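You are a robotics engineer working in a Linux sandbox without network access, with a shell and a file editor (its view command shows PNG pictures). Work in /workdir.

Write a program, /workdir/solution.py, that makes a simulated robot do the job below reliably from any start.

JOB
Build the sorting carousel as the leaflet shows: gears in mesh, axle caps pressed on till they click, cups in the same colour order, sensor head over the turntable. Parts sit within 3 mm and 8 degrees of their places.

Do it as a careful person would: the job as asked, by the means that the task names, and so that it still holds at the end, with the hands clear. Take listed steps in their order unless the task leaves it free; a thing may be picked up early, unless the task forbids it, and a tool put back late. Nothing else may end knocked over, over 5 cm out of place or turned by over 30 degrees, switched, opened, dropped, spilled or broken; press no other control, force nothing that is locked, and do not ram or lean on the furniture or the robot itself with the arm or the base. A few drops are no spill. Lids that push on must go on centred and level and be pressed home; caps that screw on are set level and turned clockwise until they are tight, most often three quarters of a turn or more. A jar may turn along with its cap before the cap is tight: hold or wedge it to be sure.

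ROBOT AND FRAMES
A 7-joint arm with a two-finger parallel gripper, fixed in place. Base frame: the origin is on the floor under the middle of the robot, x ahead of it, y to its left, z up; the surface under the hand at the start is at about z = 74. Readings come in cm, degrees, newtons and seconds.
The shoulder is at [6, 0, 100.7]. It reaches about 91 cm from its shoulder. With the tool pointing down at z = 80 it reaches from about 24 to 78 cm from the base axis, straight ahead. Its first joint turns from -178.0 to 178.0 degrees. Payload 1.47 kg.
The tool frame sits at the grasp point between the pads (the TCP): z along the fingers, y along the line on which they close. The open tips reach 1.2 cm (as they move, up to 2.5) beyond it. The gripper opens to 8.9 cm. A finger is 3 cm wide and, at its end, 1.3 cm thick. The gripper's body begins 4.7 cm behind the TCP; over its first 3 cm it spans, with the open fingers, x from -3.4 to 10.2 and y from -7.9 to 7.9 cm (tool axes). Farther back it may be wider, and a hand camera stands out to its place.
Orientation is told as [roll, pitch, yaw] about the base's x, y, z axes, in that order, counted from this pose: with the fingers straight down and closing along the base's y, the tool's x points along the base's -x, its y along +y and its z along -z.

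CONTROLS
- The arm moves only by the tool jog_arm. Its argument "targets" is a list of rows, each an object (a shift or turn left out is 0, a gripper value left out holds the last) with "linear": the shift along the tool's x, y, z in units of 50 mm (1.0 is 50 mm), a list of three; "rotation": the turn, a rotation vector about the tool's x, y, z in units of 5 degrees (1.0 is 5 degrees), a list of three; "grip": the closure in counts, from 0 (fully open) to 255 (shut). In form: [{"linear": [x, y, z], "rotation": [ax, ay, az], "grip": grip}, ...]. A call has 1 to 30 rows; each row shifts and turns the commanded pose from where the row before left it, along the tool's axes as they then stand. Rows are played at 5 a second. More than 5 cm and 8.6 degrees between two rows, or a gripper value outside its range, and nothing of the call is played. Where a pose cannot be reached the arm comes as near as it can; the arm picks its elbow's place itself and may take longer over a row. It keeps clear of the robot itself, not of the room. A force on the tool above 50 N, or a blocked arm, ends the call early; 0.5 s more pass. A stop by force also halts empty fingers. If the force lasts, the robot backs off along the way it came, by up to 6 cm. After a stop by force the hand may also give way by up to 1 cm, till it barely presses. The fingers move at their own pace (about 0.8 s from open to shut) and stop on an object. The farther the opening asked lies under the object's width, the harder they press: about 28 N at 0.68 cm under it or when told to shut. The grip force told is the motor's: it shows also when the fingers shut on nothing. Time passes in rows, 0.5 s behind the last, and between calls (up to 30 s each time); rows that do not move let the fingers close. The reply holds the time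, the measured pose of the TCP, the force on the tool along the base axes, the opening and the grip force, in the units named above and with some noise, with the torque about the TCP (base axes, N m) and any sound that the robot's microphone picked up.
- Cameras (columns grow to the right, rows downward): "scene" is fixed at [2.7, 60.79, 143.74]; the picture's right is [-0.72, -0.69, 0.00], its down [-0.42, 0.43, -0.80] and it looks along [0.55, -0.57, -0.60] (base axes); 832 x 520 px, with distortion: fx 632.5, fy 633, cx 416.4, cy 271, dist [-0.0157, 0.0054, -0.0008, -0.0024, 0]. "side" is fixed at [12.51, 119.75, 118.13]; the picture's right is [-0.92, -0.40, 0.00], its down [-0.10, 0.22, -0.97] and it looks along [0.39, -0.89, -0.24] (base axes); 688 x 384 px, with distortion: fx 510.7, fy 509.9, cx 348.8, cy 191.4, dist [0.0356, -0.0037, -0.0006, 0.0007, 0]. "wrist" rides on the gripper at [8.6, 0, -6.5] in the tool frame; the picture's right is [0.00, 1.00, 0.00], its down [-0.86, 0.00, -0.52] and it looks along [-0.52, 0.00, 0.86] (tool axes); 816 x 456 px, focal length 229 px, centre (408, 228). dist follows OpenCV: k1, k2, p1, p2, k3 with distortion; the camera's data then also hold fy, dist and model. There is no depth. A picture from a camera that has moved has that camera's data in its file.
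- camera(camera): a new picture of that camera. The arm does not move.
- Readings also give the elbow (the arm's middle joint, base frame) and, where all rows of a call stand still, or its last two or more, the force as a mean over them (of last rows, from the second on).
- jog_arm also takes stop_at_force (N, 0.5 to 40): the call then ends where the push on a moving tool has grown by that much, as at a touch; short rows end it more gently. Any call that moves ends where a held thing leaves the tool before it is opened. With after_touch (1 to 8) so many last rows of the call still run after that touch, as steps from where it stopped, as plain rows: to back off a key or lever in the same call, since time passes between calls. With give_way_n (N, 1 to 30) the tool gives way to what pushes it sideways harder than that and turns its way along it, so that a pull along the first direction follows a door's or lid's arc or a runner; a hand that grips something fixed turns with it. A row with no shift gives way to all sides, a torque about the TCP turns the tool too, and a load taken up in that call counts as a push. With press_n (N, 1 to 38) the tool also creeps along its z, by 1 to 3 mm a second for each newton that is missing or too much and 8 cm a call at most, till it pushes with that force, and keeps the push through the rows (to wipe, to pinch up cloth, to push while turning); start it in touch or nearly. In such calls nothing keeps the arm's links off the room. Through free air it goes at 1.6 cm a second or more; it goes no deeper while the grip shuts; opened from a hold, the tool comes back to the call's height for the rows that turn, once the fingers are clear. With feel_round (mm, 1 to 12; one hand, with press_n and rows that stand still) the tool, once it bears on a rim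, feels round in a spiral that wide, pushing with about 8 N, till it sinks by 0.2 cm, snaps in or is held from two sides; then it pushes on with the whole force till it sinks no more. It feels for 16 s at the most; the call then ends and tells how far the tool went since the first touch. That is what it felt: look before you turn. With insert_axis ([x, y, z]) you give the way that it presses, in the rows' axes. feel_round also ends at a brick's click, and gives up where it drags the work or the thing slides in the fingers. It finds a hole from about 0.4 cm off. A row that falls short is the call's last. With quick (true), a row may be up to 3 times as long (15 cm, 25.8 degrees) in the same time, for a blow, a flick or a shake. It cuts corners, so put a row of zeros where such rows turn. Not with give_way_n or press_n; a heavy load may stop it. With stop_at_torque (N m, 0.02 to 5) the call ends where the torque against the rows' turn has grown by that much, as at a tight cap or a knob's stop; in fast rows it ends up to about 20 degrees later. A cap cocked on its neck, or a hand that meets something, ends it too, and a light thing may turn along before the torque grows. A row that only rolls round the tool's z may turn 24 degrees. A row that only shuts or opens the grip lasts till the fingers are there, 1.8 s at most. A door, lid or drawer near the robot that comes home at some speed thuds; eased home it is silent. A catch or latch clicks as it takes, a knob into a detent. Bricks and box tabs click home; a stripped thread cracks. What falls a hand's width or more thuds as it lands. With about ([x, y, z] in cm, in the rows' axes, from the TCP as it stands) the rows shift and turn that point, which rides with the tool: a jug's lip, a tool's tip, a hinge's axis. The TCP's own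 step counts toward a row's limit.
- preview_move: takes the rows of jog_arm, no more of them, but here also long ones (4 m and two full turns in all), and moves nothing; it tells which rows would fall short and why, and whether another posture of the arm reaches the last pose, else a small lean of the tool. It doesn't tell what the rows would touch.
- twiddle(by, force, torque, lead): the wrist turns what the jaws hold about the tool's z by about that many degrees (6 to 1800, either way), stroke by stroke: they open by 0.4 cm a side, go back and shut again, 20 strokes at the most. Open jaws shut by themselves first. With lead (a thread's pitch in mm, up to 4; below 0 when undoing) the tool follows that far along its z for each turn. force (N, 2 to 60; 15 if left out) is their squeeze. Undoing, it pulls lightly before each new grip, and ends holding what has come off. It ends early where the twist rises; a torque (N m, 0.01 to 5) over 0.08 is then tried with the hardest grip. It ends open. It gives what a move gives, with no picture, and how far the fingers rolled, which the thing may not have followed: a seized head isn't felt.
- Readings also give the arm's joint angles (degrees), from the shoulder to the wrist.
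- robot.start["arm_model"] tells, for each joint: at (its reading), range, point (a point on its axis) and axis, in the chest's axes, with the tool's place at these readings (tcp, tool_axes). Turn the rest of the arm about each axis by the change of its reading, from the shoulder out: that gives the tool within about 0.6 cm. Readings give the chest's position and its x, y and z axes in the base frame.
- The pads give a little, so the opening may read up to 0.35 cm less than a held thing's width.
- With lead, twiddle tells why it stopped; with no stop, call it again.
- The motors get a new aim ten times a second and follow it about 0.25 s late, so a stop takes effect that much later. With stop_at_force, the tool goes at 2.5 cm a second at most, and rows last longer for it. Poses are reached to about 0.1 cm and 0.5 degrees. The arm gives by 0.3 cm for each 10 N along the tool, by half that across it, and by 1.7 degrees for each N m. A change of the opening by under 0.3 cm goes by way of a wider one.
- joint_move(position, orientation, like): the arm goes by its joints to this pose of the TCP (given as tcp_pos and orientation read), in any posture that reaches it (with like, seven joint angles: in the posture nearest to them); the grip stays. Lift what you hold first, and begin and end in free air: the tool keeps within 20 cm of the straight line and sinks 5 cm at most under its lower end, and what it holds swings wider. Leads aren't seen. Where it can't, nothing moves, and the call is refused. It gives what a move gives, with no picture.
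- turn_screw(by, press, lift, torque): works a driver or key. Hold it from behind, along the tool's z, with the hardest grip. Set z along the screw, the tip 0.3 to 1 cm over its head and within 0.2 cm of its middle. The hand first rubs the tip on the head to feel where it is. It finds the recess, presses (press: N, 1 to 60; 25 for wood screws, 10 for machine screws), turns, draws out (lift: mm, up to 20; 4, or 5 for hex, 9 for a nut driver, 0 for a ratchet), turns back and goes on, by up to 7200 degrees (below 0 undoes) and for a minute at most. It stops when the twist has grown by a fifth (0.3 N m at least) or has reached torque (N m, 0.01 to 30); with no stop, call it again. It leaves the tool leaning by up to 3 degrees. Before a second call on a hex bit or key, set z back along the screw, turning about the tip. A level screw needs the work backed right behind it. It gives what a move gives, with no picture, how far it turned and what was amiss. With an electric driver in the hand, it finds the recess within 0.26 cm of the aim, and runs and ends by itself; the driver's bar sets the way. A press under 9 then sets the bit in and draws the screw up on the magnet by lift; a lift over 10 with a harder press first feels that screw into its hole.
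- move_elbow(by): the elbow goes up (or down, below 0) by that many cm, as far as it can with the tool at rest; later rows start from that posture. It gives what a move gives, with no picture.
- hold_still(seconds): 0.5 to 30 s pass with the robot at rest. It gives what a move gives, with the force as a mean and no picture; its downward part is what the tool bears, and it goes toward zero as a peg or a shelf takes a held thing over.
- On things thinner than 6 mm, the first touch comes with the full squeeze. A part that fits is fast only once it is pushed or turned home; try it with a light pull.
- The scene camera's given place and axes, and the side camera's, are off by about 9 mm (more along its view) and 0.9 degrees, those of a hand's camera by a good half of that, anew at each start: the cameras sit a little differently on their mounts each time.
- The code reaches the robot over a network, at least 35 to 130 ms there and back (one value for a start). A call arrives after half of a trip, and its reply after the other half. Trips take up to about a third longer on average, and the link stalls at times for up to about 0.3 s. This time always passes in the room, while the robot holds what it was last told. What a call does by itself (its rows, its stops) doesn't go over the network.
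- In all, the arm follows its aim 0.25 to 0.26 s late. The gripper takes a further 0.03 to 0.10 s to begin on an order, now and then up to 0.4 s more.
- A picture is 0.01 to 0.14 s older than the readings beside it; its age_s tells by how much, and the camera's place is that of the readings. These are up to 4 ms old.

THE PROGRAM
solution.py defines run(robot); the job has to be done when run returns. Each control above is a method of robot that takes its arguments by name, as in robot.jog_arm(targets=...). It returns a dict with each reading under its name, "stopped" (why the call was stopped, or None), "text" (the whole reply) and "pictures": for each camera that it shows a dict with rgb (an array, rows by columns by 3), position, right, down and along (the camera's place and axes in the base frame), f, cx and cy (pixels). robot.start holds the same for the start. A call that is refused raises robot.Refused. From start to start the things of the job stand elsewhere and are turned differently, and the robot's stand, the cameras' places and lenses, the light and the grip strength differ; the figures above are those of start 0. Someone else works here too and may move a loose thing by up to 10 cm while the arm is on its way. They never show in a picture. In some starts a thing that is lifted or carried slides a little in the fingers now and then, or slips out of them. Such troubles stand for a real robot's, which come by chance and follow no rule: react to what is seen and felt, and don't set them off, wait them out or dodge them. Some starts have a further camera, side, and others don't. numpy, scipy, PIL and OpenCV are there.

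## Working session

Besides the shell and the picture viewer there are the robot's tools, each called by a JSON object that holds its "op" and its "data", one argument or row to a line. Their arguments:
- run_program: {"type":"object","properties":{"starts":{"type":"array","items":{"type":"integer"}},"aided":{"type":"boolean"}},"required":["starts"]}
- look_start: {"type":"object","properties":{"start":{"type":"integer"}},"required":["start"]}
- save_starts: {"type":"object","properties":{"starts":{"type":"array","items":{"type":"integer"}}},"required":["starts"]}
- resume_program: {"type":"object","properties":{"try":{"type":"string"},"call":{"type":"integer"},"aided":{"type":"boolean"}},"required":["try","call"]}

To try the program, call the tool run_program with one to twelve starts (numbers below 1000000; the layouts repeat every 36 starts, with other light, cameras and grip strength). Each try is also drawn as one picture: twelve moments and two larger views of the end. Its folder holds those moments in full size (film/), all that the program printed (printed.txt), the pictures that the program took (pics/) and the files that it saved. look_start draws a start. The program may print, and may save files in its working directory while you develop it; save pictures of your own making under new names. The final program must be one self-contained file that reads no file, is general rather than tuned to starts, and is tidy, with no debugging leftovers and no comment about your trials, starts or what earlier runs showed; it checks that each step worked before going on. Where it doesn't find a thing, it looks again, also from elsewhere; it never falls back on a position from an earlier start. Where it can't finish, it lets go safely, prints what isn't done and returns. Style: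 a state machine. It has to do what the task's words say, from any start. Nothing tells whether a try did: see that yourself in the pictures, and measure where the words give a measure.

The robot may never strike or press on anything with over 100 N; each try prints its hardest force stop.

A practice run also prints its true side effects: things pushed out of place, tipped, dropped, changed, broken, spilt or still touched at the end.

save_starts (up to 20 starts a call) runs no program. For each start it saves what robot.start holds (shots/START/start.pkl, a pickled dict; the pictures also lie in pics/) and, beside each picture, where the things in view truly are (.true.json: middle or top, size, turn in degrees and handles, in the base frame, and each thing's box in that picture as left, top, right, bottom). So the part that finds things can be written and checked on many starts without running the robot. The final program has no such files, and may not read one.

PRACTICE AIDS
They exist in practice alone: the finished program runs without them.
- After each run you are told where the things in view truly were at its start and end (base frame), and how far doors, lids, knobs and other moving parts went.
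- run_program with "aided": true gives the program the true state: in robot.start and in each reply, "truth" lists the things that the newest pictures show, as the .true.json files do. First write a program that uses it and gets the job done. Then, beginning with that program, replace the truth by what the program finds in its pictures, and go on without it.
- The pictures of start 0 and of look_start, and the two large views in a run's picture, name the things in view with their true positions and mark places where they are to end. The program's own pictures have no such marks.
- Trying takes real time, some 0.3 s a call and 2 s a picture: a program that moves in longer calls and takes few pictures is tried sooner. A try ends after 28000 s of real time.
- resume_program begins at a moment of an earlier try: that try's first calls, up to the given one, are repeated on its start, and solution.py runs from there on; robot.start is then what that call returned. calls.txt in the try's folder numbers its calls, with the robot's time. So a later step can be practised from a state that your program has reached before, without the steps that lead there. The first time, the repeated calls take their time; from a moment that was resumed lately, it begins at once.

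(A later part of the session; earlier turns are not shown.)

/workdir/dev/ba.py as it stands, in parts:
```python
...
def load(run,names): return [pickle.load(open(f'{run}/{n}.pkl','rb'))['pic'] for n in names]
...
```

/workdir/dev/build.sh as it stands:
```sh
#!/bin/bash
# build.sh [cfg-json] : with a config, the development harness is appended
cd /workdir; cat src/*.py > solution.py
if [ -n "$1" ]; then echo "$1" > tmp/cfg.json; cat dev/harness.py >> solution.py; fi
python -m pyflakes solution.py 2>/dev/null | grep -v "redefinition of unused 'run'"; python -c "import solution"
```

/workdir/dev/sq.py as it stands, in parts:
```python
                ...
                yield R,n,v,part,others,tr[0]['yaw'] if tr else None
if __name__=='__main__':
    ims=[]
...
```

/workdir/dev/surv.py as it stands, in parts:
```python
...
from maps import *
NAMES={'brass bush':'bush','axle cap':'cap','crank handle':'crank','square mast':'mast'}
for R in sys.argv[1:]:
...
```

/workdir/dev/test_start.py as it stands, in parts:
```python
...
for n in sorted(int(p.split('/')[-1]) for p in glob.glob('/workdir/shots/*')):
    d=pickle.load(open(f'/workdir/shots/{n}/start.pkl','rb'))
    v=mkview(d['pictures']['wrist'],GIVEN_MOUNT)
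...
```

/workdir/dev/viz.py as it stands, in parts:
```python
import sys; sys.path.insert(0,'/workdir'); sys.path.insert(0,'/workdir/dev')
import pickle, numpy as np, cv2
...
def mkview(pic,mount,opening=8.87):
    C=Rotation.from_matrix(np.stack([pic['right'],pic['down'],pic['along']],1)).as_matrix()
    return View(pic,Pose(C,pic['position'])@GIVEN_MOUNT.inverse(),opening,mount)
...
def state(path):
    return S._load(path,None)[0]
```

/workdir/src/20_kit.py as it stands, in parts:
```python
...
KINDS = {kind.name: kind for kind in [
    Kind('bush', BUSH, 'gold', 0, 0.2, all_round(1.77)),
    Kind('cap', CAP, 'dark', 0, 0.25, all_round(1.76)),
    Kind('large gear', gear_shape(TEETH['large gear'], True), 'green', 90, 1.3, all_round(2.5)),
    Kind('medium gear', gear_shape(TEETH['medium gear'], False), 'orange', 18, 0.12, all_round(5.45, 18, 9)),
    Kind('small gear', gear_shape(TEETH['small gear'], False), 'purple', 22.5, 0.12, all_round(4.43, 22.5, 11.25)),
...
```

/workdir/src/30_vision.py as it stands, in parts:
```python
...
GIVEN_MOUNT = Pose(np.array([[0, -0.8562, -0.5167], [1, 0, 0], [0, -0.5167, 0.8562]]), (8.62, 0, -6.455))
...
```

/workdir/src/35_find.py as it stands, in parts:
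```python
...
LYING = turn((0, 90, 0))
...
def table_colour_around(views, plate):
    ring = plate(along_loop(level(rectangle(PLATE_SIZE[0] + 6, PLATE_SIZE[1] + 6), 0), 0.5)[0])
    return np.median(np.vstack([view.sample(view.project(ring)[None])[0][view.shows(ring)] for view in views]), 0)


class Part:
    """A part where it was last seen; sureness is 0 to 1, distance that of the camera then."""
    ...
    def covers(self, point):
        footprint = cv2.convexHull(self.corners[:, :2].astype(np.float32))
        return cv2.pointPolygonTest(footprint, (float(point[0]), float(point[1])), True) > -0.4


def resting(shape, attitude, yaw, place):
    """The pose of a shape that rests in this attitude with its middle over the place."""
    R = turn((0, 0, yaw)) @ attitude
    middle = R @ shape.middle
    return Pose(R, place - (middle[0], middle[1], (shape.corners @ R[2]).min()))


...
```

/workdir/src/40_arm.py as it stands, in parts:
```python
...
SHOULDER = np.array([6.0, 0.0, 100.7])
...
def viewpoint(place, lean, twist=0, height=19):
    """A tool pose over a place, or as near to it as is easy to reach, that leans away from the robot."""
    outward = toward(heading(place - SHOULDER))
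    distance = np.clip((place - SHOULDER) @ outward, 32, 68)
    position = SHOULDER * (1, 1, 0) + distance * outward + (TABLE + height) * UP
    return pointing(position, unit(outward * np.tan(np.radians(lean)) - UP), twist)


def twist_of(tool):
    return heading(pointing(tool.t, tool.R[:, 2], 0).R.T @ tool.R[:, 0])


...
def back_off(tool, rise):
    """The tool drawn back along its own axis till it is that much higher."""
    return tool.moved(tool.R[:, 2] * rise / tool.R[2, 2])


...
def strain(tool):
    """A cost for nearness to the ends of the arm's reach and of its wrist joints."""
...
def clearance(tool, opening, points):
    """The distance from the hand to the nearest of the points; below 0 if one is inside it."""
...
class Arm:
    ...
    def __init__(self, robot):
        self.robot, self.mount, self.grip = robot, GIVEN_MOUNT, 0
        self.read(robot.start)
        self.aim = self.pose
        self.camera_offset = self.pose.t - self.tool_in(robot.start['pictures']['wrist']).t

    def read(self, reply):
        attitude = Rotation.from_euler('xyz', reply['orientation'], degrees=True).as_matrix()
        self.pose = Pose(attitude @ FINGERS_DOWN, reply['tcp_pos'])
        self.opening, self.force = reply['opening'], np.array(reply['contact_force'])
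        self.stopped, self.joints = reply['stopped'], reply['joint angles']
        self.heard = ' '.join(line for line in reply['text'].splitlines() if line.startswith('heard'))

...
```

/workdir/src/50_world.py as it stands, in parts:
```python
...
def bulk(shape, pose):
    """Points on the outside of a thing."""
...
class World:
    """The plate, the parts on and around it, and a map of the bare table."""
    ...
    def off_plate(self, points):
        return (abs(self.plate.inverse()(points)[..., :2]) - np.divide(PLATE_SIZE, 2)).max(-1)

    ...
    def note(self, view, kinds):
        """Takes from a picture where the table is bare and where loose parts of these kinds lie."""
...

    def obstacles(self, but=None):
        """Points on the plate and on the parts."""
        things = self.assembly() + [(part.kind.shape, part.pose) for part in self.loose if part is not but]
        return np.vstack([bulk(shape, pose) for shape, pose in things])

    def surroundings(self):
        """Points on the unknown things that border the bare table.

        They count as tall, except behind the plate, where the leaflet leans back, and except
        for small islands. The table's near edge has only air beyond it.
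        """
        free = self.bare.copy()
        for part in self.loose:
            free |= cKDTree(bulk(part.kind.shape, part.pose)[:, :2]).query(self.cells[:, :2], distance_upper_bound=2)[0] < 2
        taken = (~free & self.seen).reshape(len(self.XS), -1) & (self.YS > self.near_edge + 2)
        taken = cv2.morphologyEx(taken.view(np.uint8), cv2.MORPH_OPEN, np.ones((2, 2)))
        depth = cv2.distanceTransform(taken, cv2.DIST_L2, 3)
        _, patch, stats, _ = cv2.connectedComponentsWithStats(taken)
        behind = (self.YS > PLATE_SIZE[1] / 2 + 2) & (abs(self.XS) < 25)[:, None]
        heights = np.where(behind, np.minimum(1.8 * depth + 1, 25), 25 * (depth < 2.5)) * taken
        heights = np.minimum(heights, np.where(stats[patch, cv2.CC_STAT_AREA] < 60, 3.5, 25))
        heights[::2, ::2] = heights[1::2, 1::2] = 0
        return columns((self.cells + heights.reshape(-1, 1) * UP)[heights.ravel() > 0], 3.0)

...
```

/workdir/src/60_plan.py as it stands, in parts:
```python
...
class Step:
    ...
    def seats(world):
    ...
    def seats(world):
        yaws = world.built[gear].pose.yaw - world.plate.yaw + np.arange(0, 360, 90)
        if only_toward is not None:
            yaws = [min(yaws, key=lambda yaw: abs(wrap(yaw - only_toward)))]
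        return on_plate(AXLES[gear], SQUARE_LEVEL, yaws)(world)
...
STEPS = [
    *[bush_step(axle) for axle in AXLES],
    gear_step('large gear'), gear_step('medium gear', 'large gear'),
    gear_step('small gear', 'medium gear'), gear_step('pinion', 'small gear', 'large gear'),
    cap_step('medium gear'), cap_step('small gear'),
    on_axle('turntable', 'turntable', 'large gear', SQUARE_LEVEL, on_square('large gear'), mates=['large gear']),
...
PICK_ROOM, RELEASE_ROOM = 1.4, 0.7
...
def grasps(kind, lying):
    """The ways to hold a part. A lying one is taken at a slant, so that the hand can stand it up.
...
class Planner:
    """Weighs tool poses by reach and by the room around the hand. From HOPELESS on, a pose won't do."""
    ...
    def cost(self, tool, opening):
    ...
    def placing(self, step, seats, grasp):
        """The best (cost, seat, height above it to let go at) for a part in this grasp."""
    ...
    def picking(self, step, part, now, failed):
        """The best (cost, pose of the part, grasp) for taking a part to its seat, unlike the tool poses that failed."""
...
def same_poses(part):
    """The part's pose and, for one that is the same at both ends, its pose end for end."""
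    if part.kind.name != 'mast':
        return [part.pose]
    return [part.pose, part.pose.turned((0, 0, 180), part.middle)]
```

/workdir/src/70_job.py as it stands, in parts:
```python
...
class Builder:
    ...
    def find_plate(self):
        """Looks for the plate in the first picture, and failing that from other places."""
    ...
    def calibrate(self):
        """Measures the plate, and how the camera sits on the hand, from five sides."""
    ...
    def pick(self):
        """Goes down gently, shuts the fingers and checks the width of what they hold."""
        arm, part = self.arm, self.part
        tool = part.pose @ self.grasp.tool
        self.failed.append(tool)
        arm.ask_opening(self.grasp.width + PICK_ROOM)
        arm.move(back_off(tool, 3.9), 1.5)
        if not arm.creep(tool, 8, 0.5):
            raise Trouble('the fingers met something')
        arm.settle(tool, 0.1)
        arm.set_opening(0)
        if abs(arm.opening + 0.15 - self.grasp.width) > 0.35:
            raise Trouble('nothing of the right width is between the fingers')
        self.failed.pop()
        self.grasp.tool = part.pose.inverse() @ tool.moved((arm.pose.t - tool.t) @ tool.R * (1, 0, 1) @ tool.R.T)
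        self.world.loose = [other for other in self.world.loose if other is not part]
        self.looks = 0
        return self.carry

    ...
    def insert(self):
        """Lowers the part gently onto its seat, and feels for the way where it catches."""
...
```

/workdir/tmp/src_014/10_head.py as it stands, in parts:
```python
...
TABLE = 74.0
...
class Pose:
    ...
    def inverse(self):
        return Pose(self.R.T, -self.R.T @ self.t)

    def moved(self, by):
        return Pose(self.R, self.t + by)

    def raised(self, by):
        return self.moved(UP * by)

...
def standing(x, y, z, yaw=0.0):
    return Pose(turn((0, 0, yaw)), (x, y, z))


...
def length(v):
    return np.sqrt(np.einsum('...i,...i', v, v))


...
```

```bash
cd /workdir; cat > dev/plan_all.py <<'E'
import sys,json,glob,time; sys.path.insert(0,'/workdir/dev')
from viz import *
NAMES={'brass bush':'bush','crank handle':'crank','square mast':'mast'}
def world_of(n):
    d=pickle.load(open(f'/workdir/shots/{n}/start.pkl','rb')); v=mkview(d['pictures']['wrist'],GIVEN_MOUNT)
    T=list({tuple(t['centre']):t for f in glob.glob(f'/workdir/shots/{n}/pics/*.true.json') for t in json.load(open(f))['things']}.values())
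    P=find_plate(v); f,m=calibrate([v],P); P=f.pose
    if (P.R[:,1]@(P.t-SHOULDER))<0: P=P@standing(0,0,0,180)
    v.mount=m; W=World(P,table_colour_around([v],P)); W.note(v,list(KINDS.values())); seen=W.loose
    # shift of the one-view estimate against the truth
    pairs=[(p.middle-t['centre'])[:2] for p in seen for t in T if p.kind.name==NAMES.get(t['name'],t['name'].replace(' sorting','')) and length((p.middle-t['centre'])[:2])<2.5 and W.off_plate(p.middle)<15]
    off=np.r_[np.median(pairs,0),0] if pairs else np.zeros(3)
    W.plate=P.moved(-off); W.loose=[Part(p.kind,p.pose.moved(-off)) for p in seen if p.kind.name=='cap' and p.sureness>.55]
    for t in T:
        k=KINDS[NAMES.get(t['name'],t['name'].replace(' sorting',''))]; c=np.r_[t['centre'][:2],TABLE]
        old=[p for p in seen if p.kind is k and length((p.middle-c)[:2])<2.5]
        if k.name=='mast': pose=resting(k.shape,LYING,t['yaw']+90*(t['size'][0]<5),c)
        else: pose=resting(k.shape,np.eye(3),old[0].pose.yaw if old else t['yaw'],c)
        W.loose.append(Part(k,pose))
    W.bare[:]=W.bare|~W.seen&False
    return W
if __name__=='__main__':
  for n in map(int,sys.argv[1:]):
    W=world_of(n); now=viewpoint(W.plate.t,0); out=[]
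    for st in STEPS:
        c=[p for p in W.loose if p.kind is st.kind]
        if not c: W.built[st.name]=Part(st.kind,st.seats(W)[0]); out.append(f'(no {st.kind.name})'); continue
        part=min(c,key=lambda p:W.off_plate(p.middle)); P=Planner(W,part); cost,pose,g=P.picking(st,part,now,[]); pc,seat,drop=P.placing(st,st.seats(W),g); tool=pose@g.tool
        if cost>4: out.append(f'{st.name} {cost:.1f} [place {pc:.1f} strain {strain(tool):.1f}/{strain(tool.raised(5)):.1f} obst {clearance(tool,g.width+PICK_ROOM,P.obstacles):.2f} surr {clearance(tool,g.width+PICK_ROOM,P.surroundings):.1f} lean {np.degrees(np.arccos(-tool.R[2,2]*.99999)):.0f} at {W.plate.inverse()(part.middle)[:2].round(0)} r {length((part.middle-SHOULDER)[:2]):.0f}]')
        W.loose.remove(part); W.built[st.name]=Part(st.kind,seat); now=seat@g.tool
    print(n,W.plate.t[:2].round(0),round(W.plate.yaw),'; '.join(out),flush=True)
E
(python dev/plan_all.py $(seq 0 11) > tmp/p1.txt 2>&1 &  python dev/plan_all.py $(seq 12 23) > tmp/p2.txt 2>&1; wait); cat tmp/p1.txt tmp/p2.txt | sed 's/  */ /g'
```

```text
0 [66. -1.] -90 medium gear 12.2 [place 0.0 strain 0.6/0.6 obst 1.60 surr -0.9 lean 24 at [34. 8.] r 76]; pinion 11.4 [place 0.0 strain 0.0/0.0 obst 5.81 surr -1.7 lean 10 at [38. 0.] r 71]; (no cap); mast 6.9 [place 6.4 strain 0.1/0.0 obst 5.54 surr 1.3 lean 45 at [ 32. -17.] r 53]
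1 [ 66. -10.] -89 small gear 11.1 [place 1.4 strain 0.5/0.3 obst 4.06 surr 0.3 lean 36 at [43. 3.] r 83]; (no cap); (no cap); crank 6.5 [place 0.4 strain 0.1/0.1 obst 0.50 surr 1.2 lean 43 at [39. -7.] r 72]; (no cap); (no cap); mast 6.1 [place 5.7 strain 0.0/0.0 obst 5.87 surr 2.2 lean 35 at [ 26. -17.] r 57]
2 [61. -6.] -91 (no cap); crank 4.3 [place 0.2 strain 0.0/0.0 obst 0.30 surr 2.1 lean 24 at [13. 9.] r 67]; (no cap); (no cap); mast 11.3 [place 10.0 strain 0.5/0.3 obst 0.88 surr 1.5 lean 55 at [ 15. -12.] r 47]
3 [ 61. -10.] -91 (no cap); mast 11.3 [place 10.7 strain 0.1/0.0 obst 10.87 surr 3.6 lean 35 at [ 16. -24.] r 40]
4 [66. 4.] -91 (no cap); (no cap); (no cap); mast 12.0 [place 10.4 strain 0.6/0.4 obst 9.22 surr 0.8 lean 55 at [ 19. -22.] r 40]
5 [54. 32.] -45 (no cap); crank 10.4 [place 1.2 strain 0.0/0.0 obst 11.05 surr -0.6 lean 0 at [ 42. -20.] r 64]; (no cap); (no cap); mast 9.0 [place 0.5 strain 0.1/0.0 obst 1.65 surr -1.6 lean 45 at [ 24. -15.] r 54]
6 [61. 10.] -89 (no cap); mast 8.9 [place 8.3 strain 0.1/0.0 obst 10.57 surr 1.7 lean 35 at [ 33. -16.] r 46]
7 [66. -5.] -89 medium gear 6.4 [place 0.7 strain 0.8/0.6 obst 5.04 surr 1.4 lean 30 at [42. 8.] r 83]; (no cap); (no cap); (no cap)
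8 [61. -0.] -90 (no cap); (no cap); yellow cup 6.4 [place 0.8 strain 0.0/0.0 obst 18.96 surr 0.9 lean 43 at [-42. -21.] r 53]; mast 9.6 [place 8.2 strain 0.7/0.5 obst 8.93 surr 5.8 lean 55 at [ 20. -24.] r 38]
9 [61. -5.] -90 (no cap); (no cap); mast 8.6 [place 7.0 strain 0.7/0.4 obst 8.68 surr 1.2 lean 55 at [ 20. -21.] r 43]
10 [61. 10.] -89 (no cap); mast 10.7 [place 9.7 strain 0.2/0.1 obst 6.77 surr 1.6 lean 35 at [ 29. -20.] r 40]
11 [66. 10.] -90 medium gear 5.3 [place 0.0 strain 0.6/0.7 obst 9.04 surr 1.0 lean 0 at [34. 7.] r 71]; (no cap); (no cap); (no cap); mast 24.5 [place 23.1 strain 0.7/0.6 obst 6.20 surr 3.5 lean 55 at [ 13. -19.] r 41]
12 [56. 5.] -89 
13 [61. -0.] -90 (no cap); (no cap); mast 11.4 [place 10.5 strain 0.3/0.1 obst 10.57 surr 2.3 lean 45 at [ 23. -23.] r 40]
14 [71. -5.] -89 (no cap); (no cap); (no cap); mast 5.9 [place 0.5 strain 0.1/0.0 obst 7.68 surr 0.4 lean 45 at [ 32. -11.] r 66]
15 [56. 5.] -89 (no cap); red cup 6.3 [place 0.8 strain 0.0/0.0 obst 9.71 surr 1.6 lean 43 at [-41. -14.] r 58]; mast 7.2 [place 5.7 strain 0.9/0.5 obst 6.52 surr 1.7 lean 55 at [ 26. -22.] r 35]
16 [61. 4.] -90 (no cap)
17 [61. -5.] -90 mast 8.5 [place 7.8 strain 0.0/0.0 obst 9.89 surr 8.8 lean 35 at [ 25. -25.] r 43]
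18 [ 66. -10.] -90 medium gear 6.7 [place 2.1 strain 0.2/0.1 obst 3.18 surr 0.9 lean 36 at [46. 1.] r 83]; mast 12.8 [place 11.6 strain 0.6/0.3 obst 12.96 surr 3.1 lean 55 at [ 27. -23.] r 53]
19 [61. 4.] -90 cap for the medium gear 4.5 [place 1.4 strain 0.0/0.0 obst 0.24 surr 9.7 lean 10 at [ 6. -9.] r 46]; (no cap); green cup 5.2 [place 0.8 strain 0.0/0.0 obst 16.28 surr 0.5 lean 36 at [-39. -7.] r 65]; blue cup 9.1 [place 0.7 strain 0.0/0.0 obst 3.67 surr 0.3 lean 0 at [-22. 8.] r 69]; mast 13.0 [place 12.3 strain 0.0/0.0 obst 12.84 surr 1.5 lean 35 at [ 27. -22.] r 40]
20 [56. -0.] -90 cap for the medium gear 7.5 [place 1.4 strain 0.5/0.4 obst 0.23 surr 1.8 lean 30 at [ 0. -9.] r 41]; (no cap); mast 12.0 [place 11.6 strain 0.1/0.0 obst 6.83 surr 12.7 lean 35 at [ 29. -24.] r 39]
21 [56. -5.] -90 (no cap); (no cap); (no cap); (no cap)
22 [56. -1.] -91 crank 4.7 [place 0.4 strain 0.0/0.0 obst 1.62 surr 0.5 lean 36 at [46. -8.] r 63]; mast 11.7 [place 10.8 strain 0.2/0.2 obst 11.82 surr 4.6 lean 35 at [ 22. -22.] r 36]
23 [ 61. -10.] -90 small gear 4.7 [place 2.2 strain 0.0/0.0 obst 14.07 surr 2.2 lean 24 at [44. -1.] r 77]; (no cap); (no cap); (no cap); mast 11.4 [place 5.8 strain 0.2/0.0 obst 9.84 surr 0.2 lean 45 at [ 25. -21.] r 49]; sensor head 4.3 [place 0.4 strain 0.8/0.8 obst 0.29 surr 2.8 lean 0 at [20. -1.] r 62]
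```

```bash
cd /workdir; cat > tmp/t4.py <<'E'
import sys,re,time; sys.path.insert(0,'/workdir/dev')
from plan_all import *
def show(W):
    st=STEPS[-2]; P=Planner(W)
    for g in list(grasps(st.kind,True))[:3]:
        print([ (round(strain(t),1),round(strain(t.raised(5)),1),round(float(clearance(t,2.1,P.obstacles)),1),round(float(clearance(t,2.1,P.surroundings)),1),round(twist_of(t))) for t in [s@g.tool for s in st.seats(W)]].__repr__().replace('np.float64',''))
b=state('runs/014_start3/s353.pkl'); show(b.world)
W=world_of(3)
for st in STEPS[:-2]: W.built[st.name]=Part(st.kind,st.seats(W)[0])
show(W)
E
ls runs/014_start3/s35*; python tmp/t4.py
```

```text
runs/014_start3/s350.pkl
runs/014_start3/s353.pkl
runs/014_start3/s357.pkl
[(0.0, 0.0, -1.4, 8.7, 89), ((14.3), (16.7), -0.2, 4.8, 2), (0.0, 0.0, 2.0, 6.0, -86), ((15.6), (16.2), -0.2, 3.5, -178)]
[(0.0, 0.0, -3.1, 8.7, 89), ((29.6), (31.3), -0.5, 3.1, 2), (0.0, 0.0, 1.9, 5.5, -86), ((15.2), (15.7), -0.3, 1.6, -178)]
[(0.0, 0.0, -3.6, 8.7, 89), ((43.6), (44.4), -0.8, 0.9, 2), (0.0, 0.0, 1.5, 5.1, -86), ((15.6), (16.5), -0.4, 0.3, -178)]
[(0.0, 0.0, -1.4, 13.8, 90), ((14.3), (16.7), -0.2, 4.6, 2), (0.0, 0.0, 2.0, 13.0, -85), ((15.5), (16.0), -0.3, 16.5, -178)]
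[(0.0, 0.0, -3.1, 13.5, 90), ((29.6), (31.3), -0.6, 2.7, 2), (0.0, 0.0, 0.7, 10.7, -85), ((15.1), (15.6), -0.6, 16.5, -178)]
[(0.0, 0.0, -3.5, 13.3, 90), ((43.6), (44.4), -0.8, 1.2, 2), (0.0, 0.0, -0.9, 8.0, -85), ((15.5), (16.3), -0.9, 16.5, -178)]
```

```bash
cd /workdir; cat > tmp/t4.py <<'E'
import sys,re,time; sys.path.insert(0,'/workdir/dev')
from plan_all import *
W=world_of(3); now=viewpoint(W.plate.t,0)
for st in STEPS[:-2]:
    W.built[st.name]=Part(st.kind,st.seats(W)[0]); c=[p for p in W.loose if p.kind is st.kind]
    if c: W.loose.remove(c[0])
print([(p.kind.name,W.plate.inverse()(p.middle).round(1)) for p in W.loose])
st=STEPS[-2]; part=[p for p in W.loose if p.kind is st.kind][0]; P=Planner(W,part)
for pose,g in itertools.product(same_poses(part),grasps(st.kind,True)):
    t=pose@g.tool
    if abs(t.R[2,1])<.1 and t.R[2,2]<-.3: print(round(twist_of(t)),round(P.cost(t,2.8),1),round(P.cost(back_off(t,5),2.8),1),[round(P.cost(s@g.tool,2.1),1) for s in st.seats(W)])
E
python tmp/t4.py | sed 's/np.float64//g'
```

```text
[('mast', array([ 15.7, -24.1,   0.7])), ('sensor head', array([ 30.7, -16. ,   1.2]))]
58 0.8 0.5 [(12.2), (64.8), (101.9), (63.6)]
58 0.3 0.2 [(12.0), (79.0), (178.0), (97.8)]
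57 0.1 0.0 [(10.7), (99.7), (199.2), (44.4)]
-127 0.9 0.8 [(12.2), (64.8), (101.9), (63.6)]
-126 0.9 0.8 [(12.0), (79.0), (178.0), (97.8)]
-126 0.8 0.7 [(10.7), (99.7), (199.2), (44.4)]
```

```bash
cd /workdir; python - <<'E'
def sub(f,a,b):
    s=open(f).read(); assert s.count(a)==1,(f,a,s.count(a)); open(f,'w').write(s.replace(a,b))
sub('src/50_world.py',"""    def obstacles(self, but=None):""",'''    def under(self, part):
        """The cells of the map that a part or its shadow covers."""
        return cKDTree(bulk(part.kind.shape, part.pose)[:, :2]).query(self.cells[:, :2], distance_upper_bound=2)[0] < 2

    def take(self, part):
        self.loose = [other for other in self.loose if other is not part]
        self.bare |= self.under(part)

    def obstacles(self, but=None):''')
sub('src/50_world.py',"""        free = self.bare.copy()
        for part in self.loose:
            free |= cKDTree(bulk(part.kind.shape, part.pose)[:, :2]).query(self.cells[:, :2], distance_upper_bound=2)[0] < 2
""","""        free = np.any([self.bare] + [self.under(part) for part in self.loose], axis=0)
""")
sub('src/70_job.py',"self.world.loose = [other for other in self.world.loose if other is not part]","self.world.take(part)")
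sub('dev/plan_all.py',"W.loose.remove(part);","W.take(part);")
E
dev/build.sh '{}'; (python dev/plan_all.py 0 1 2 3 4 5 > tmp/p1.txt 2>&1 &  python dev/plan_all.py 8 11 18 19 20 > tmp/p2.txt 2>&1; wait); cat tmp/p1.txt tmp/p2.txt | sed 's/  */ /g; s/(no cap);* *//g'
```

```text
0 [66. -1.] -90 
1 [ 66. -10.] -89 small gear 11.1 [place 1.3 strain 0.5/0.3 obst 4.06 surr 0.3 lean 36 at [43. 3.] r 83]; 
2 [61. -6.] -91 crank 4.3 [place 0.2 strain 0.0/0.0 obst 0.30 surr 2.1 lean 24 at [13. 9.] r 67]; 
3 [ 61. -10.] -91 
4 [66. 4.] -91 
5 [54. 32.] -45 crank 10.4 [place 1.2 strain 0.0/0.0 obst 11.05 surr -0.6 lean 0 at [ 42. -20.] r 64]; mast 8.5 [place 0.0 strain 0.1/0.0 obst 1.65 surr -1.6 lean 45 at [ 24. -15.] r 54]
8 [61. -0.] -90 yellow cup 6.4 [place 0.8 strain 0.0/0.0 obst 18.96 surr 0.9 lean 43 at [-42. -21.] r 53]
11 [66. 10.] -90 mast 12.1 [place 10.9 strain 0.6/0.4 obst 7.42 surr 17.9 lean 55 at [ 13. -19.] r 41]
18 [ 66. -10.] -90 medium gear 6.7 [place 2.1 strain 0.2/0.1 obst 3.18 surr 0.9 lean 36 at [46. 1.] r 83]
19 [61. 4.] -90 cap for the medium gear 4.5 [place 1.4 strain 0.0/0.0 obst 0.24 surr 17.2 lean 10 at [ 6. -9.] r 46]; 
20 [56. -0.] -90 cap for the medium gear 7.3 [place 1.4 strain 0.5/0.4 obst 0.23 surr 23.6 lean 30 at [ 0. -9.] r 41]; 
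```

{"op": "run_program", "data": {
  "starts": [1,6,7,18],
  "aided": true
}}

```text
start 1: the program ran to its end; ended at 945 s after 427 calls; force stops 0; side effects: none; picture: runs/015_start1/film.png
truly, at the start (base frame, cm): large gear middle [70.1, -31.3, 75.9], turned 8.0 degrees; medium gear middle [70.9, -43.5, 74.5], turned -9.0 degrees; small gear middle [69.5, -52.8, 74.5], turned 66.0 degrees; pinion middle [48.8, -26.5, 75.9], turned 167.0 degrees; brass bush middle [54.0, -18.7, 74.7], turned -81.0 degrees; brass bush middle [60.5, -30.3, 74.7], turned 168.0 degrees; brass bush middle [58.2, -34.5, 74.7], turned -58.0 degrees; brass bush middle [57.7, 13.8, 74.7], turned 4.0 degrees; turntable middle [75.8, 21.4, 75.5], turned 31.0 degrees; red sorting cup middle [47.2, 24.2, 75.2], turned 137.0 degrees; green sorting cup middle [50.6, -13.3, 75.2], turned 118.0 degrees; blue sorting cup middle [40.7, 7.9, 75.2], turned 7.0 degrees; yellow sorting cup middle [50.2, 7.9, 75.2], turned 31.0 degrees; crank handle middle [59.8, -48.4, 75.8], turned -155.0 degrees; square mast middle [49.9, -36.2, 74.7], turned -8.0 degrees; sensor head middle [51.0, -47.4, 75.2], turned 65.0 degrees
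truly, at the end (base frame, cm): large gear middle [66.0, -6.8, 78.3], turned -19.0 degrees; medium gear middle [64.0, -13.0, 76.9], turned 140.0 degrees; small gear middle [67.0, -16.4, 76.9], turned -26.0 degrees; pinion middle [65.2, -19.7, 78.3], turned -135.0 degrees; brass bush middle [64.0, -13.0, 75.7], turned 76.0 degrees; brass bush middle [67.0, -16.4, 75.7], turned -56.0 degrees; brass bush middle [65.2, -19.7, 75.7], turned -50.0 degrees; turntable middle [66.0, -6.8, 80.8], turned -17.0 degrees; red sorting cup middle [69.8, -4.7, 81.0], turned 118.0 degrees; green sorting cup middle [63.9, -3.0, 81.0], turned 99.0 degrees; blue sorting cup middle [62.2, -8.8, 81.0], turned 21.0 degrees; yellow sorting cup middle [68.0, -10.6, 81.0], turned -34.0 degrees; crank handle middle [64.2, -20.7, 81.1], turned -136.0 degrees; square mast middle [66.0, 1.7, 80.1], turned -180.0 degrees; sensor head middle [66.0, -0.5, 84.5], turned -90.0 degrees; axle cap middle [66.0, -6.8, 83.2], turned 139.0 degrees
yellow cup: the part does not go home
The carousel is built.
real 1251 calls 426

start 6: the program ran to its end; ended at 802 s after 365 calls; force stops 0; side effects: none; picture: runs/015_start6/film.png
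truly, at the start (base frame, cm): large gear middle [64.7, -16.6, 75.9], turned 155.0 degrees; medium gear middle [55.4, -33.6, 74.5], turned 156.0 degrees; small gear middle [67.5, -33.1, 74.5], turned 143.0 degrees; pinion middle [55.1, -8.3, 75.9], turned 81.0 degrees; brass bush middle [49.9, 26.4, 74.7], turned -28.0 degrees; brass bush middle [40.8, -29.8, 74.7], turned 5.0 degrees; brass bush middle [37.8, -3.9, 74.7], turned 97.0 degrees; brass bush middle [55.9, -14.0, 74.7], turned -89.0 degrees; turntable middle [76.8, 40.5, 75.5], turned 87.0 degrees; red sorting cup middle [64.5, 29.5, 75.2], turned 65.0 degrees; green sorting cup middle [39.0, 5.2, 75.2], turned -100.0 degrees; blue sorting cup middle [54.0, 37.9, 75.2], turned -74.0 degrees; yellow sorting cup middle [46.5, 49.9, 75.2], turned 151.0 degrees; crank handle middle [47.1, -10.6, 75.8], turned -179.0 degrees; square mast middle [45.6, -23.4, 74.7], turned -11.0 degrees; sensor head middle [47.4, -2.1, 75.2], turned -108.0 degrees
truly, at the end (base frame, cm): large gear middle [61.0, 13.2, 78.3], turned 1.0 degrees; medium gear middle [59.0, 7.0, 76.9], turned 70.0 degrees; small gear middle [62.0, 3.6, 76.9], turned 86.0 degrees; pinion middle [60.2, 0.3, 78.3], turned -5.0 degrees; brass bush middle [61.0, 13.2, 75.7], turned -132.0 degrees; brass bush middle [60.3, 0.3, 75.7], turned 39.0 degrees; brass bush middle [62.0, 3.6, 75.7], turned 114.0 degrees; brass bush middle [59.0, 7.0, 75.7], turned -91.0 degrees; turntable middle [61.0, 13.2, 80.8], turned 0.0 degrees; red sorting cup middle [64.1, 16.2, 81.0], turned 66.0 degrees; green sorting cup middle [58.0, 16.2, 81.0], turned -161.0 degrees; blue sorting cup middle [58.0, 10.1, 81.0], turned -74.0 degrees; yellow sorting cup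 middle [64.1, 10.2, 81.0], turned 108.0 degrees; crank handle middle [58.8, 0.4, 81.1], turned 175.0 degrees; square mast middle [61.0, 21.6, 80.1], turned 180.0 degrees; sensor head middle [61.0, 19.3, 84.5], turned -90.0 degrees
mast: the part has slid too far in the fingers
The carousel is built.
real 997 calls 364

start 7: the program ran to its end; ended at 794 s after 372 calls; force stops 0; side effects: none; picture: runs/015_start7/film.png
truly, at the start (base frame, cm): large gear middle [69.1, -32.3, 75.9], turned 123.0 degrees; medium gear middle [74.0, -46.8, 74.5], turned 3.0 degrees; small gear middle [63.3, -44.6, 74.5], turned 12.0 degrees; pinion middle [54.5, -49.9, 75.9], turned 112.0 degrees; brass bush middle [78.3, 1.3, 74.7], turned 101.0 degrees; brass bush middle [44.2, -33.0, 74.7], turned 145.0 degrees; brass bush middle [40.7, -42.3, 74.7], turned 61.0 degrees; brass bush middle [44.1, -4.0, 74.7], turned 168.0 degrees; turntable middle [79.3, 26.0, 75.5], turned -137.0 degrees; red sorting cup middle [62.2, 11.5, 75.2], turned -98.0 degrees; green sorting cup middle [53.4, -6.6, 75.2], turned -73.0 degrees; blue sorting cup middle [57.8, 33.2, 75.2], turned -63.0 degrees; yellow sorting cup middle [51.2, 10.6, 75.2], turned 106.0 degrees; crank handle middle [42.4, -19.9, 75.8], turned 136.0 degrees; square mast middle [53.3, -23.1, 74.7], turned 5.0 degrees; sensor head middle [50.8, -38.8, 75.2], turned -160.0 degrees
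truly, at the end (base frame, cm): large gear middle [66.0, -1.8, 78.3], turned -179.0 degrees; medium gear middle [64.0, -8.0, 76.9], turned 141.0 degrees; small gear middle [67.0, -11.4, 76.9], turned -5.0 degrees; pinion middle [65.2, -14.7, 78.3], turned 177.0 degrees; brass bush middle [66.0, -1.8, 75.7], turned 174.0 degrees; brass bush middle [64.0, -8.0, 75.7], turned 55.0 degrees; brass bush middle [65.2, -14.7, 75.7], turned 87.0 degrees; brass bush middle [67.0, -11.4, 75.7], turned 154.0 degrees; turntable middle [66.0, -1.8, 80.8], turned -87.0 degrees; red sorting cup middle [62.8, 1.0, 81.0], turned 116.0 degrees; green sorting cup middle [63.2, -5.1, 81.0], turned -3.0 degrees; blue sorting cup middle [69.2, -4.7, 81.0], turned -120.0 degrees; yellow sorting cup middle [68.9, 1.4, 81.0], turned 140.0 degrees; crank handle middle [63.8, -14.6, 81.1], turned 177.0 degrees; square mast middle [66.0, 6.6, 80.1], turned 180.0 degrees; sensor head middle [66.0, 4.3, 84.5], turned -90.0 degrees
green cup: the arm did not get there (stopped in row 14: the held thing left the tool; the commanded pose is now the measured one)
The carousel is built.
real 997 calls 371

start 18: the program ran to its end; ended at 650 s after 264 calls; force stops 0; side effects: none; picture: runs/015_start18/film.png
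truly, at the start (base frame, cm): large gear middle [72.6, -30.2, 75.9], turned -32.0 degrees; medium gear middle [66.6, -56.4, 74.5], turned -74.0 degrees; small gear middle [50.0, -26.6, 74.5], turned 144.0 degrees; pinion middle [68.0, -44.4, 75.9], turned 73.0 degrees; brass bush middle [40.5, 7.3, 74.7], turned -161.0 degrees; brass bush middle [52.2, -15.9, 74.7], turned -50.0 degrees; brass bush middle [62.7, -37.1, 74.7], turned -55.0 degrees; brass bush middle [58.4, -32.3, 74.7], turned -38.0 degrees; turntable middle [68.4, 18.8, 75.5], turned -100.0 degrees; red sorting cup middle [51.9, -0.5, 75.2], turned -25.0 degrees; green sorting cup middle [44.4, 12.7, 75.2], turned 89.0 degrees; blue sorting cup middle [45.1, 28.2, 75.2], turned -53.0 degrees; yellow sorting cup middle [56.1, 26.0, 75.2], turned -27.0 degrees; crank handle middle [54.6, -39.4, 75.8], turned -3.0 degrees; square mast middle [42.7, -37.7, 74.7], turned 15.0 degrees; sensor head middle [45.6, -53.0, 75.2], turned -177.0 degrees
truly, at the end (base frame, cm): large gear middle [66.0, -6.9, 78.3], turned -91.0 degrees; medium gear middle [64.0, -13.0, 76.9], turned 54.0 degrees; small gear middle [67.0, -16.4, 76.9], turned 107.0 degrees; pinion middle [80.0, -41.0, 75.5], turned 87.0 degrees; brass bush middle [65.2, -19.7, 75.7], turned 138.0 degrees; brass bush middle [66.0, -6.8, 75.7], turned -141.0 degrees; brass bush middle [67.0, -16.4, 75.7], turned -41.0 degrees; brass bush middle [64.0, -13.0, 75.7], turned 11.0 degrees; turntable middle [68.4, 18.8, 75.5], turned -100.0 degrees; red sorting cup middle [51.9, -0.5, 75.2], turned -25.0 degrees; green sorting cup middle [44.4, 12.7, 75.2], turned 89.0 degrees; blue sorting cup middle [45.1, 28.2, 75.2], turned -53.0 degrees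; yellow sorting cup middle [56.1, 26.0, 75.2], turned -27.0 degrees; crank handle middle [54.6, -39.4, 75.8], turned -3.0 degrees; square mast middle [42.7, -37.7, 74.7], turned 15.0 degrees; sensor head middle [45.6, -53.0, 75.2], turned -177.0 degrees
pinion: the arm did not get there (stopped in row 15: the held thing left the tool; the commanded pose is now the measured one)
pinion: the part is not clear to see
pinion: the part is not to be found
pinion: the part is not to be found
pinion: the part is not to be found
pinion: the part is not to be found
pinion: the part is not to be found
pinion: the part is not to be found
Not done: pinion, cap for the medium gear, cap for the small gear, turntable, crank, cap for the large gear, cap for the pinion, red cup, green cup, blue cup, yellow cup, mast, sensor head
real 837 calls 263
```

```bash
cd /workdir; dev/sum.sh 015_start1 015_start6 015_start7 015_start18 | cut -c1-420; python dev/slides.py 015_start1 015_start6 015_start7 015_start18; grep -h "^finish" runs/015_start*/log.txt | sed 's/ for the//g; s/ gear//g' | cut -c1-500
```

```text
== 015_start1
calibrate [None] ->11 cpu 2.0 match 0.88 [ 1.5 0.18 -2.9 -0.36 0.27 0.32 -0.55 0.18 -0.91] plate [ 66. -10.32 74. ] -89.90
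bush large: <survey23> A0.89/c2.68/l10 C#33 c2.10 0.50/0.73 FEEL g0.62 K#44 [0.85 0.82 0.62]
bush medium: A0.86/c0.94/l0 C#51 c0.97 0.52/0.74 g0.16 K#61 [0.87 0.51 0.55]
bush small: A0.88/c0.94/l0 C#70 c0.70 0.49/0.72 g0.10 K#78 [0.67 0.41 0.5]
bush pinion: A0.97/c0.94/l0 C#85 c0.70 0.58/0.67 FEEL g-0.11 K#96 [0.72 0.59 0.64]
large: A0.69/c0.69/l10 C#105 c0.00 0.77/0.80 g0.00 K#112 [0.69 0.71 0.2]
medium: I0.76/-0.3 A0.96/c2.09/l17 C#122 c0.00 0.80/0.80 g-0.00 K#128 [0.93 0.92 0.27]
small: I0.80/-0.2 A0.89/c4.96/l30 C#139 c1.40 0.79/0.79 FEEL g0.00 K#147 [0.86 0.84 0.74]
pinion: I0.79/-0.2,0.81/0.0 A0.77/c0.35/l0 C#160 c0.06 0.69/0.84 C#163 c0.00 0.79/0.78 FEEL g-0.15 K#171 [0.7 0.45 0.36]
cap medium: A0.73/c7.85/l30 A0.68/c6.47/l0 A0.72/c7.90/l30 C#186 c1.29 0.81/1.00 g0.06 s-0.03 K#196 [0.84 0.65 0.59]
cap small: A0.96/c1.46/l0 C#204 c1.37 0.88/1.00 g0.09 s-0.06 K#217 [0.59 0.4 0.39]
turntable: I0.70/0.1 A0.78/c0.70/l10 C#226 c0.00 0.65/0.65 g0.04 K#232 [0.79 0.79 0.77]
crank: I0.67/0.1 A0.70/c0.88/l10 C#241 c0.11 0.56/0.56 FEEL g-0.02 K#251 [0.66 0.64 0.41]
cap large: A0.78/c1.27/l10 C#258 c0.47 0.91/0.94 g0.09 s-0.02 K#273 [0.97 0.98 0.38]
cap pinion: A1.00/c0.86/l0 C#282 c0.82 0.93/1.00 g0.08 s-0.02 K#290 [0.54 0.39 0.4]
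red cup: I0.60/-0.0 A0.79/c0.91/l0 C#303 c0.37 0.63/0.72 FEEL g-0.07 K#312 [0.89 0.93 0.22]
green cup: I0.64/-1.2 A0.71/c0.91/l0 C#321 c0.72 0.62/0.77 g0.06 K#328 [0.61 0.66 0.17]
blue cup: I0.59/-0.2 A0.81/c0.91/l0 C#339 c0.68 0.61/0.71 g0.01 K#347 [0.69 0.64 0.21]
yellow cup: I0.49/0.4 A0.80/c0.91/l0 C#358 c0.72 0.75/0.76 FEEL g-0.09 !!the part does not go home!! <recover361> <put_down367> <search369> I0.50/-16.0 A0.82/c0.91/l0 C#382 c0.87 0.85/0.81 FEEL g-0.09 K#393 [0.88 0.9 0.28]
mast: A0.85/c0.13/l45 C#402 c0.00 0.86/0.86 g0.00 K#409 [0.58 0.56 0.52]
sensor head: A0.94/c0.13/l0 C#418 c0.00 0.81/0.81 g0.00 K#424 [0.95 0.94 0.42]
 <finish426>
== 015_start6
calibrate [None] ->11 cpu 2.0 match 0.77 [ 0.99 0.57 -0.13 -0.47 -0.23 0.46 0.25 0.28 -1.32] plate [60.99 9.57 74. ] -90.13
bush large: <survey23> A0.77/c2.69/l10 C#30 c1.99 0.68/0.69 g0.96 K#36 [0.88 0.94 0.62]
bush medium: A0.89/c0.94/l0 C#43 c0.72 0.76/0.77 g0.25 K#49 [0.86 0.77 0.62]
bush small: A0.92/c0.94/l0 C#56 c0.94 0.76/0.81 g0.33 K#62 [0.83 0.71 0.61]
bush pinion: A0.74/c0.97/l0 C#69 c0.78 0.60/0.70 g0.14 K#76 [0.77 0.46 0.53]
large: A0.68/c0.13/l0 C#84 c0.00 0.64/0.65 g-0.02 K#90 [0.75 0.76 0.21]
medium: I0.64/-0.0 A0.86/c0.78/l0 C#101 c0.00 0.92/0.93 g0.00 K#108 [0.83 0.83 0.29]
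small: I0.80/-0.2 A0.83/c2.77/l10 C#118 c1.66 0.80/0.80 g-0.02 K#124 [0.81 0.84 0.31]
pinion: I0.85/-0.5,0.71/-0.1 A0.64/c0.66/l0 C#133 c0.11 0.79/0.85 g-0.01 K#139 [0.59 0.55 0.32]
cap medium: A0.61/c3.11/l17 C#146 c1.05 0.82/0.84 g0.09 s-0.04 K#155 [0.92 0.51 0.43]
cap small: A0.82/c1.46/l0 C#162 c1.13 0.85/1.00 g0.08 s-0.02 K#172 [0.79 0.46 0.36]
turntable: I0.63/0.2 A0.83/c2.89/l30 C#181 c0.00 0.66/0.69 g0.02 K#187 [0.89 0.88 0.87]
crank: I0.59/-0.5 A0.70/c0.76/l10 C#196 c0.04 0.49/0.59 g-0.03 K#202 [0.65 0.63 0.34]
cap large: A0.94/c1.27/l10 C#210 c0.55 1.00/1.00 g0.08 s-0.01 K#219 [1.0 1.0 0.32]
cap pinion: A1.00/c0.86/l0 C#226 c1.08 0.70/1.00 g0.09 s0.00 K#236 [0.25 0.26 0.12]
red cup: I0.59/-0.1 A0.76/c0.91/l0 C#245 c0.48 0.47/0.69 g0.03 K#255 [0.74 0.74 0.33]
green cup: I0.58/-0.1 A0.65/c0.92/l0 C#264 c1.02 0.71/0.71 g0.02 K#270 [0.61 0.61 0.18]
blue cup: I0.54/-0.6 A0.72/c0.91/l0 C#279 c0.77 0.56/0.65 g0.03 K#285 [0.67 0.64 0.13]
yellow cup: I0.49/1.1 A0.77/c0.93/l0 C#296 c0.92 0.37/0.69 g0.04 K#303 [0.74 0.71 0.33]
mast: A0.47/c0.53/l45 C#311 c0.13 0.38/0.86 C#311 c13.48 0.38/0.86 !!the part has slid too far in the fingers!! <recover311> <put_down318> <search334> A0.51/c0.52/l45 C#342 c0.12 0.77/0.80 g-0.01 K#349 [0.5 0.51 0.46]
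sensor head: A0.88/c0.12/l0 C#356 c0.00 0.69/0.69 g0.04 K#362 [0.76 0.79 0.57]
 <finish364>
== 015_start7
calibrate [None] ->11 cpu 2.0 match 0.95 [ 0.02 0.13 -3.23 -0.22 -0.3 0.52 0.34 -0.45 0.14] plate [66.02 -5.37 74. ] -90.23
bush large: <survey23> A0.76/c2.69/l10 C#30 c2.03 0.62/0.74 g1.23 K#36 [0.82 0.63 0.62]
bush medium: A0.87/c0.94/l0 C#44 c0.97 0.76/0.77 FEEL g-0.09 K#52 [0.87 0.52 0.48]
bush small: A0.95/c0.94/l0 C#59 c0.78 0.74/0.81 g0.13 K#66 [0.77 0.52 0.55]
bush pinion: A0.89/c0.94/l0 C#73 c0.91 0.53/0.79 g0.21 K#80 [0.83 0.46 0.47]
large: A0.78/c0.69/l10 C#87 c0.00 0.76/0.76 g0.03 K#93 [0.79 0.79 0.25]
medium: I0.83/-0.0 A0.95/c4.36/l30 C#104 c0.70 0.87/0.87 g0.16 K#111 [0.97 0.97 0.49]
small: I0.95/0.0 A0.94/c2.36/l10 C#120 c1.27 0.84/0.83 g0.02 K#128 [0.93 0.49 0.26]
pinion: I0.92/-0.2,0.89/-0.1 A0.82/c0.45/l0 C#137 c0.00 0.78/0.85 g-0.03 K#144 [0.77 0.78 0.35]
cap medium: A1.00/c1.46/l0 C#151 c1.70 1.00/1.00 g0.07 s-0.01 K#161 [1.0 1.0 0.32]
cap small: A1.00/c1.46/l0 C#169 c1.19 1.00/1.00 g0.00 s-0.11 K#180 [0.56 0.2 0.26]
turntable: I0.84/0.1 A0.84/c1.80/l17 C#189 c0.00 0.35/0.35 FEEL g0.03 K#197 [0.77 0.77 0.25]
crank: I0.79/0.6 A0.72/c0.76/l10 C#208 c0.09 0.58/0.60 g0.00 K#217 [0.75 0.76 0.42]
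cap large: A1.00/c1.26/l10 C#225 c0.87 1.00/1.00 g0.09 s-0.01 K#235 [0.99 0.41 0.4]
cap pinion: A1.00/c0.86/l0 C#242 c1.02 1.00/1.00 g0.12 s0.01 K#252 [0.6 0.42 0.35]
red cup: I0.75/-0.0 A0.91/c0.91/l0 C#261 c0.72 0.58/0.65 g0.04 K#269 [0.69 0.79 0.17]
green cup: I0.72/-1.1 A0.76/c0.91/l0 #277 thud C#277 c0.41 0.58/0.65 !!the arm did not get there (stopped in row 14: the held thing left the tool; the co!! <recover280> <search282> I0.73/0.0 A0.77/c0.91/l0 C#291 c0.87 0.52/0.60 g0.04 K#300 [0.65 0.25 0.17]
blue cup: I0.68/0.6 A0.74/c0.91/l0 C#310 c0.82 0.72/0.69 g0.07 K#316 [0.9 0.28 0.26]
yellow cup: I0.59/0.7 A0.83/c0.91/l0 C#326 c0.48 0.81/0.79 g0.04 K#333 [0.94 0.94 0.38]
mast: <search337> A0.93/c0.20/l45 C#345 c0.00 0.89/0.80 FEEL g-0.03 K#353 [0.63 0.75 0.52]
sensor head: A0.97/c0.12/l0 C#362 c0.00 0.80/0.80 g0.04 K#369 [0.91 0.84 0.39]
 <finish371>
== 015_start18
calibrate [None] ->11 cpu 1.6 match 0.96 [ 0.48 0.15 3.15 -0.42 -0.14 -0.25 0.26 0.07 0.1 ] plate [ 65.98 -10.35 74. ] -89.85
bush large: <survey23> A0.91/c2.69/l10 C#30 c2.20 0.74/0.80 g0.98 K#36 [0.85 0.75 0.67]
bush medium: A0.91/c0.94/l0 C#43 c0.94 0.86/0.88 g0.17 K#49 [0.69 0.5 0.5]
bush small: A0.91/c0.94/l0 C#57 c0.76 0.78/0.83 g0.31 K#64 [0.83 0.57 0.62]
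bush pinion: A0.98/c0.94/l0 C#71 c0.83 0.81/0.81 g0.06 K#77 [0.83 0.51 0.55]
large: A0.82/c0.69/l10 C#84 c0.00 0.85/0.86 g-0.02 K#90 [0.85 0.86 0.26]
medium: I0.85/-0.0 A0.94/c6.51/l36 C#100 c1.70 0.83/0.84 g0.60 K#107 [0.97 0.99 0.87]
small: I0.93/-0.1 A0.95/c2.30/l10 C#117 c1.86 0.92/0.92 g0.00 K#124 [0.95 0.95 0.27]
 I0.87/0.0,0.86/-0.0 A0.83/c1.28/l17 #132 thud C#132 c0.00 0.92/0.92 !!the arm did not get there (stopped in row 15: the held thing left the tool; the co!! <recover135> <search149> I0.93/0.0,0.86/0.0 A0.36/c5.89/l43 !!the part is not clear to see!! <recover155> <search171> !!the part is not to be found!! <recover173> <search189> !!the part is not to be found!! <recover191> <search207> !!the part is not to be found!! 
== 015_start1
163 pinion moved in hand [-0.   -0.03 -0.01] tilt 4
== 015_start6
320 square mast now on the table at [ 45.7 -22.9  74.7] tilt 90 was [ 45.6 -23.4  74.7]
== 015_start7
282 green sorting cup now on the table at [50.4 -6.7 75.2] tilt 0 was [53.4 -6.6 75.2]
== 015_start18
137 pinion now on the table at [ 80.  -41.   75.5] tilt 111 was [ 68.  -44.4  75.9]
finish [None] ->426 cpu 2.1 bush large 0.00/0; bush medium 0.00/0; bush small 0.00/0; bush pinion 0.00/0; large 0.00/0; medium 0.63/202; small 0.77/296; pinion 0.70/124; cap medium 0.86/63; cap small 1.00/92; turntable 0.56/494; crank 0.22/259; cap large 0.88/136; cap pinion 0.27/136; red cup 0.64/222; green cup 0.72/239; blue cup 0.71/280; yellow cup 0.80/280; mast 0.00/0; sensor head 0.85/278
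finish [None] ->364 cpu 2.0 bush large 0.00/0; bush medium 0.00/0; bush small 0.00/0; bush pinion 0.00/0; large 0.00/0; medium 0.58/196; small 0.64/296; pinion 0.43/132; cap medium 0.77/62; cap small 0.50/136; turntable 0.61/496; crank 0.50/252; cap large 0.79/136; cap pinion 0.24/136; red cup 0.45/206; green cup 0.69/280; blue cup 0.66/261; yellow cup 0.79/280; mast 0.00/0; sensor head 0.80/278
finish [None] ->371 cpu 1.9 bush large 0.00/0; bush medium 0.00/0; bush small 0.00/0; bush pinion 0.00/0; large 0.00/0; medium 0.84/201; small 0.88/296; pinion 0.78/128; cap medium 0.83/64; cap small 0.93/136; turntable 0.65/482; crank 0.70/257; cap large 1.00/136; cap pinion 0.62/136; red cup 0.76/280; green cup 0.92/280; blue cup 0.70/225; yellow cup 0.85/209; mast 0.00/0; sensor head 0.94/278
```

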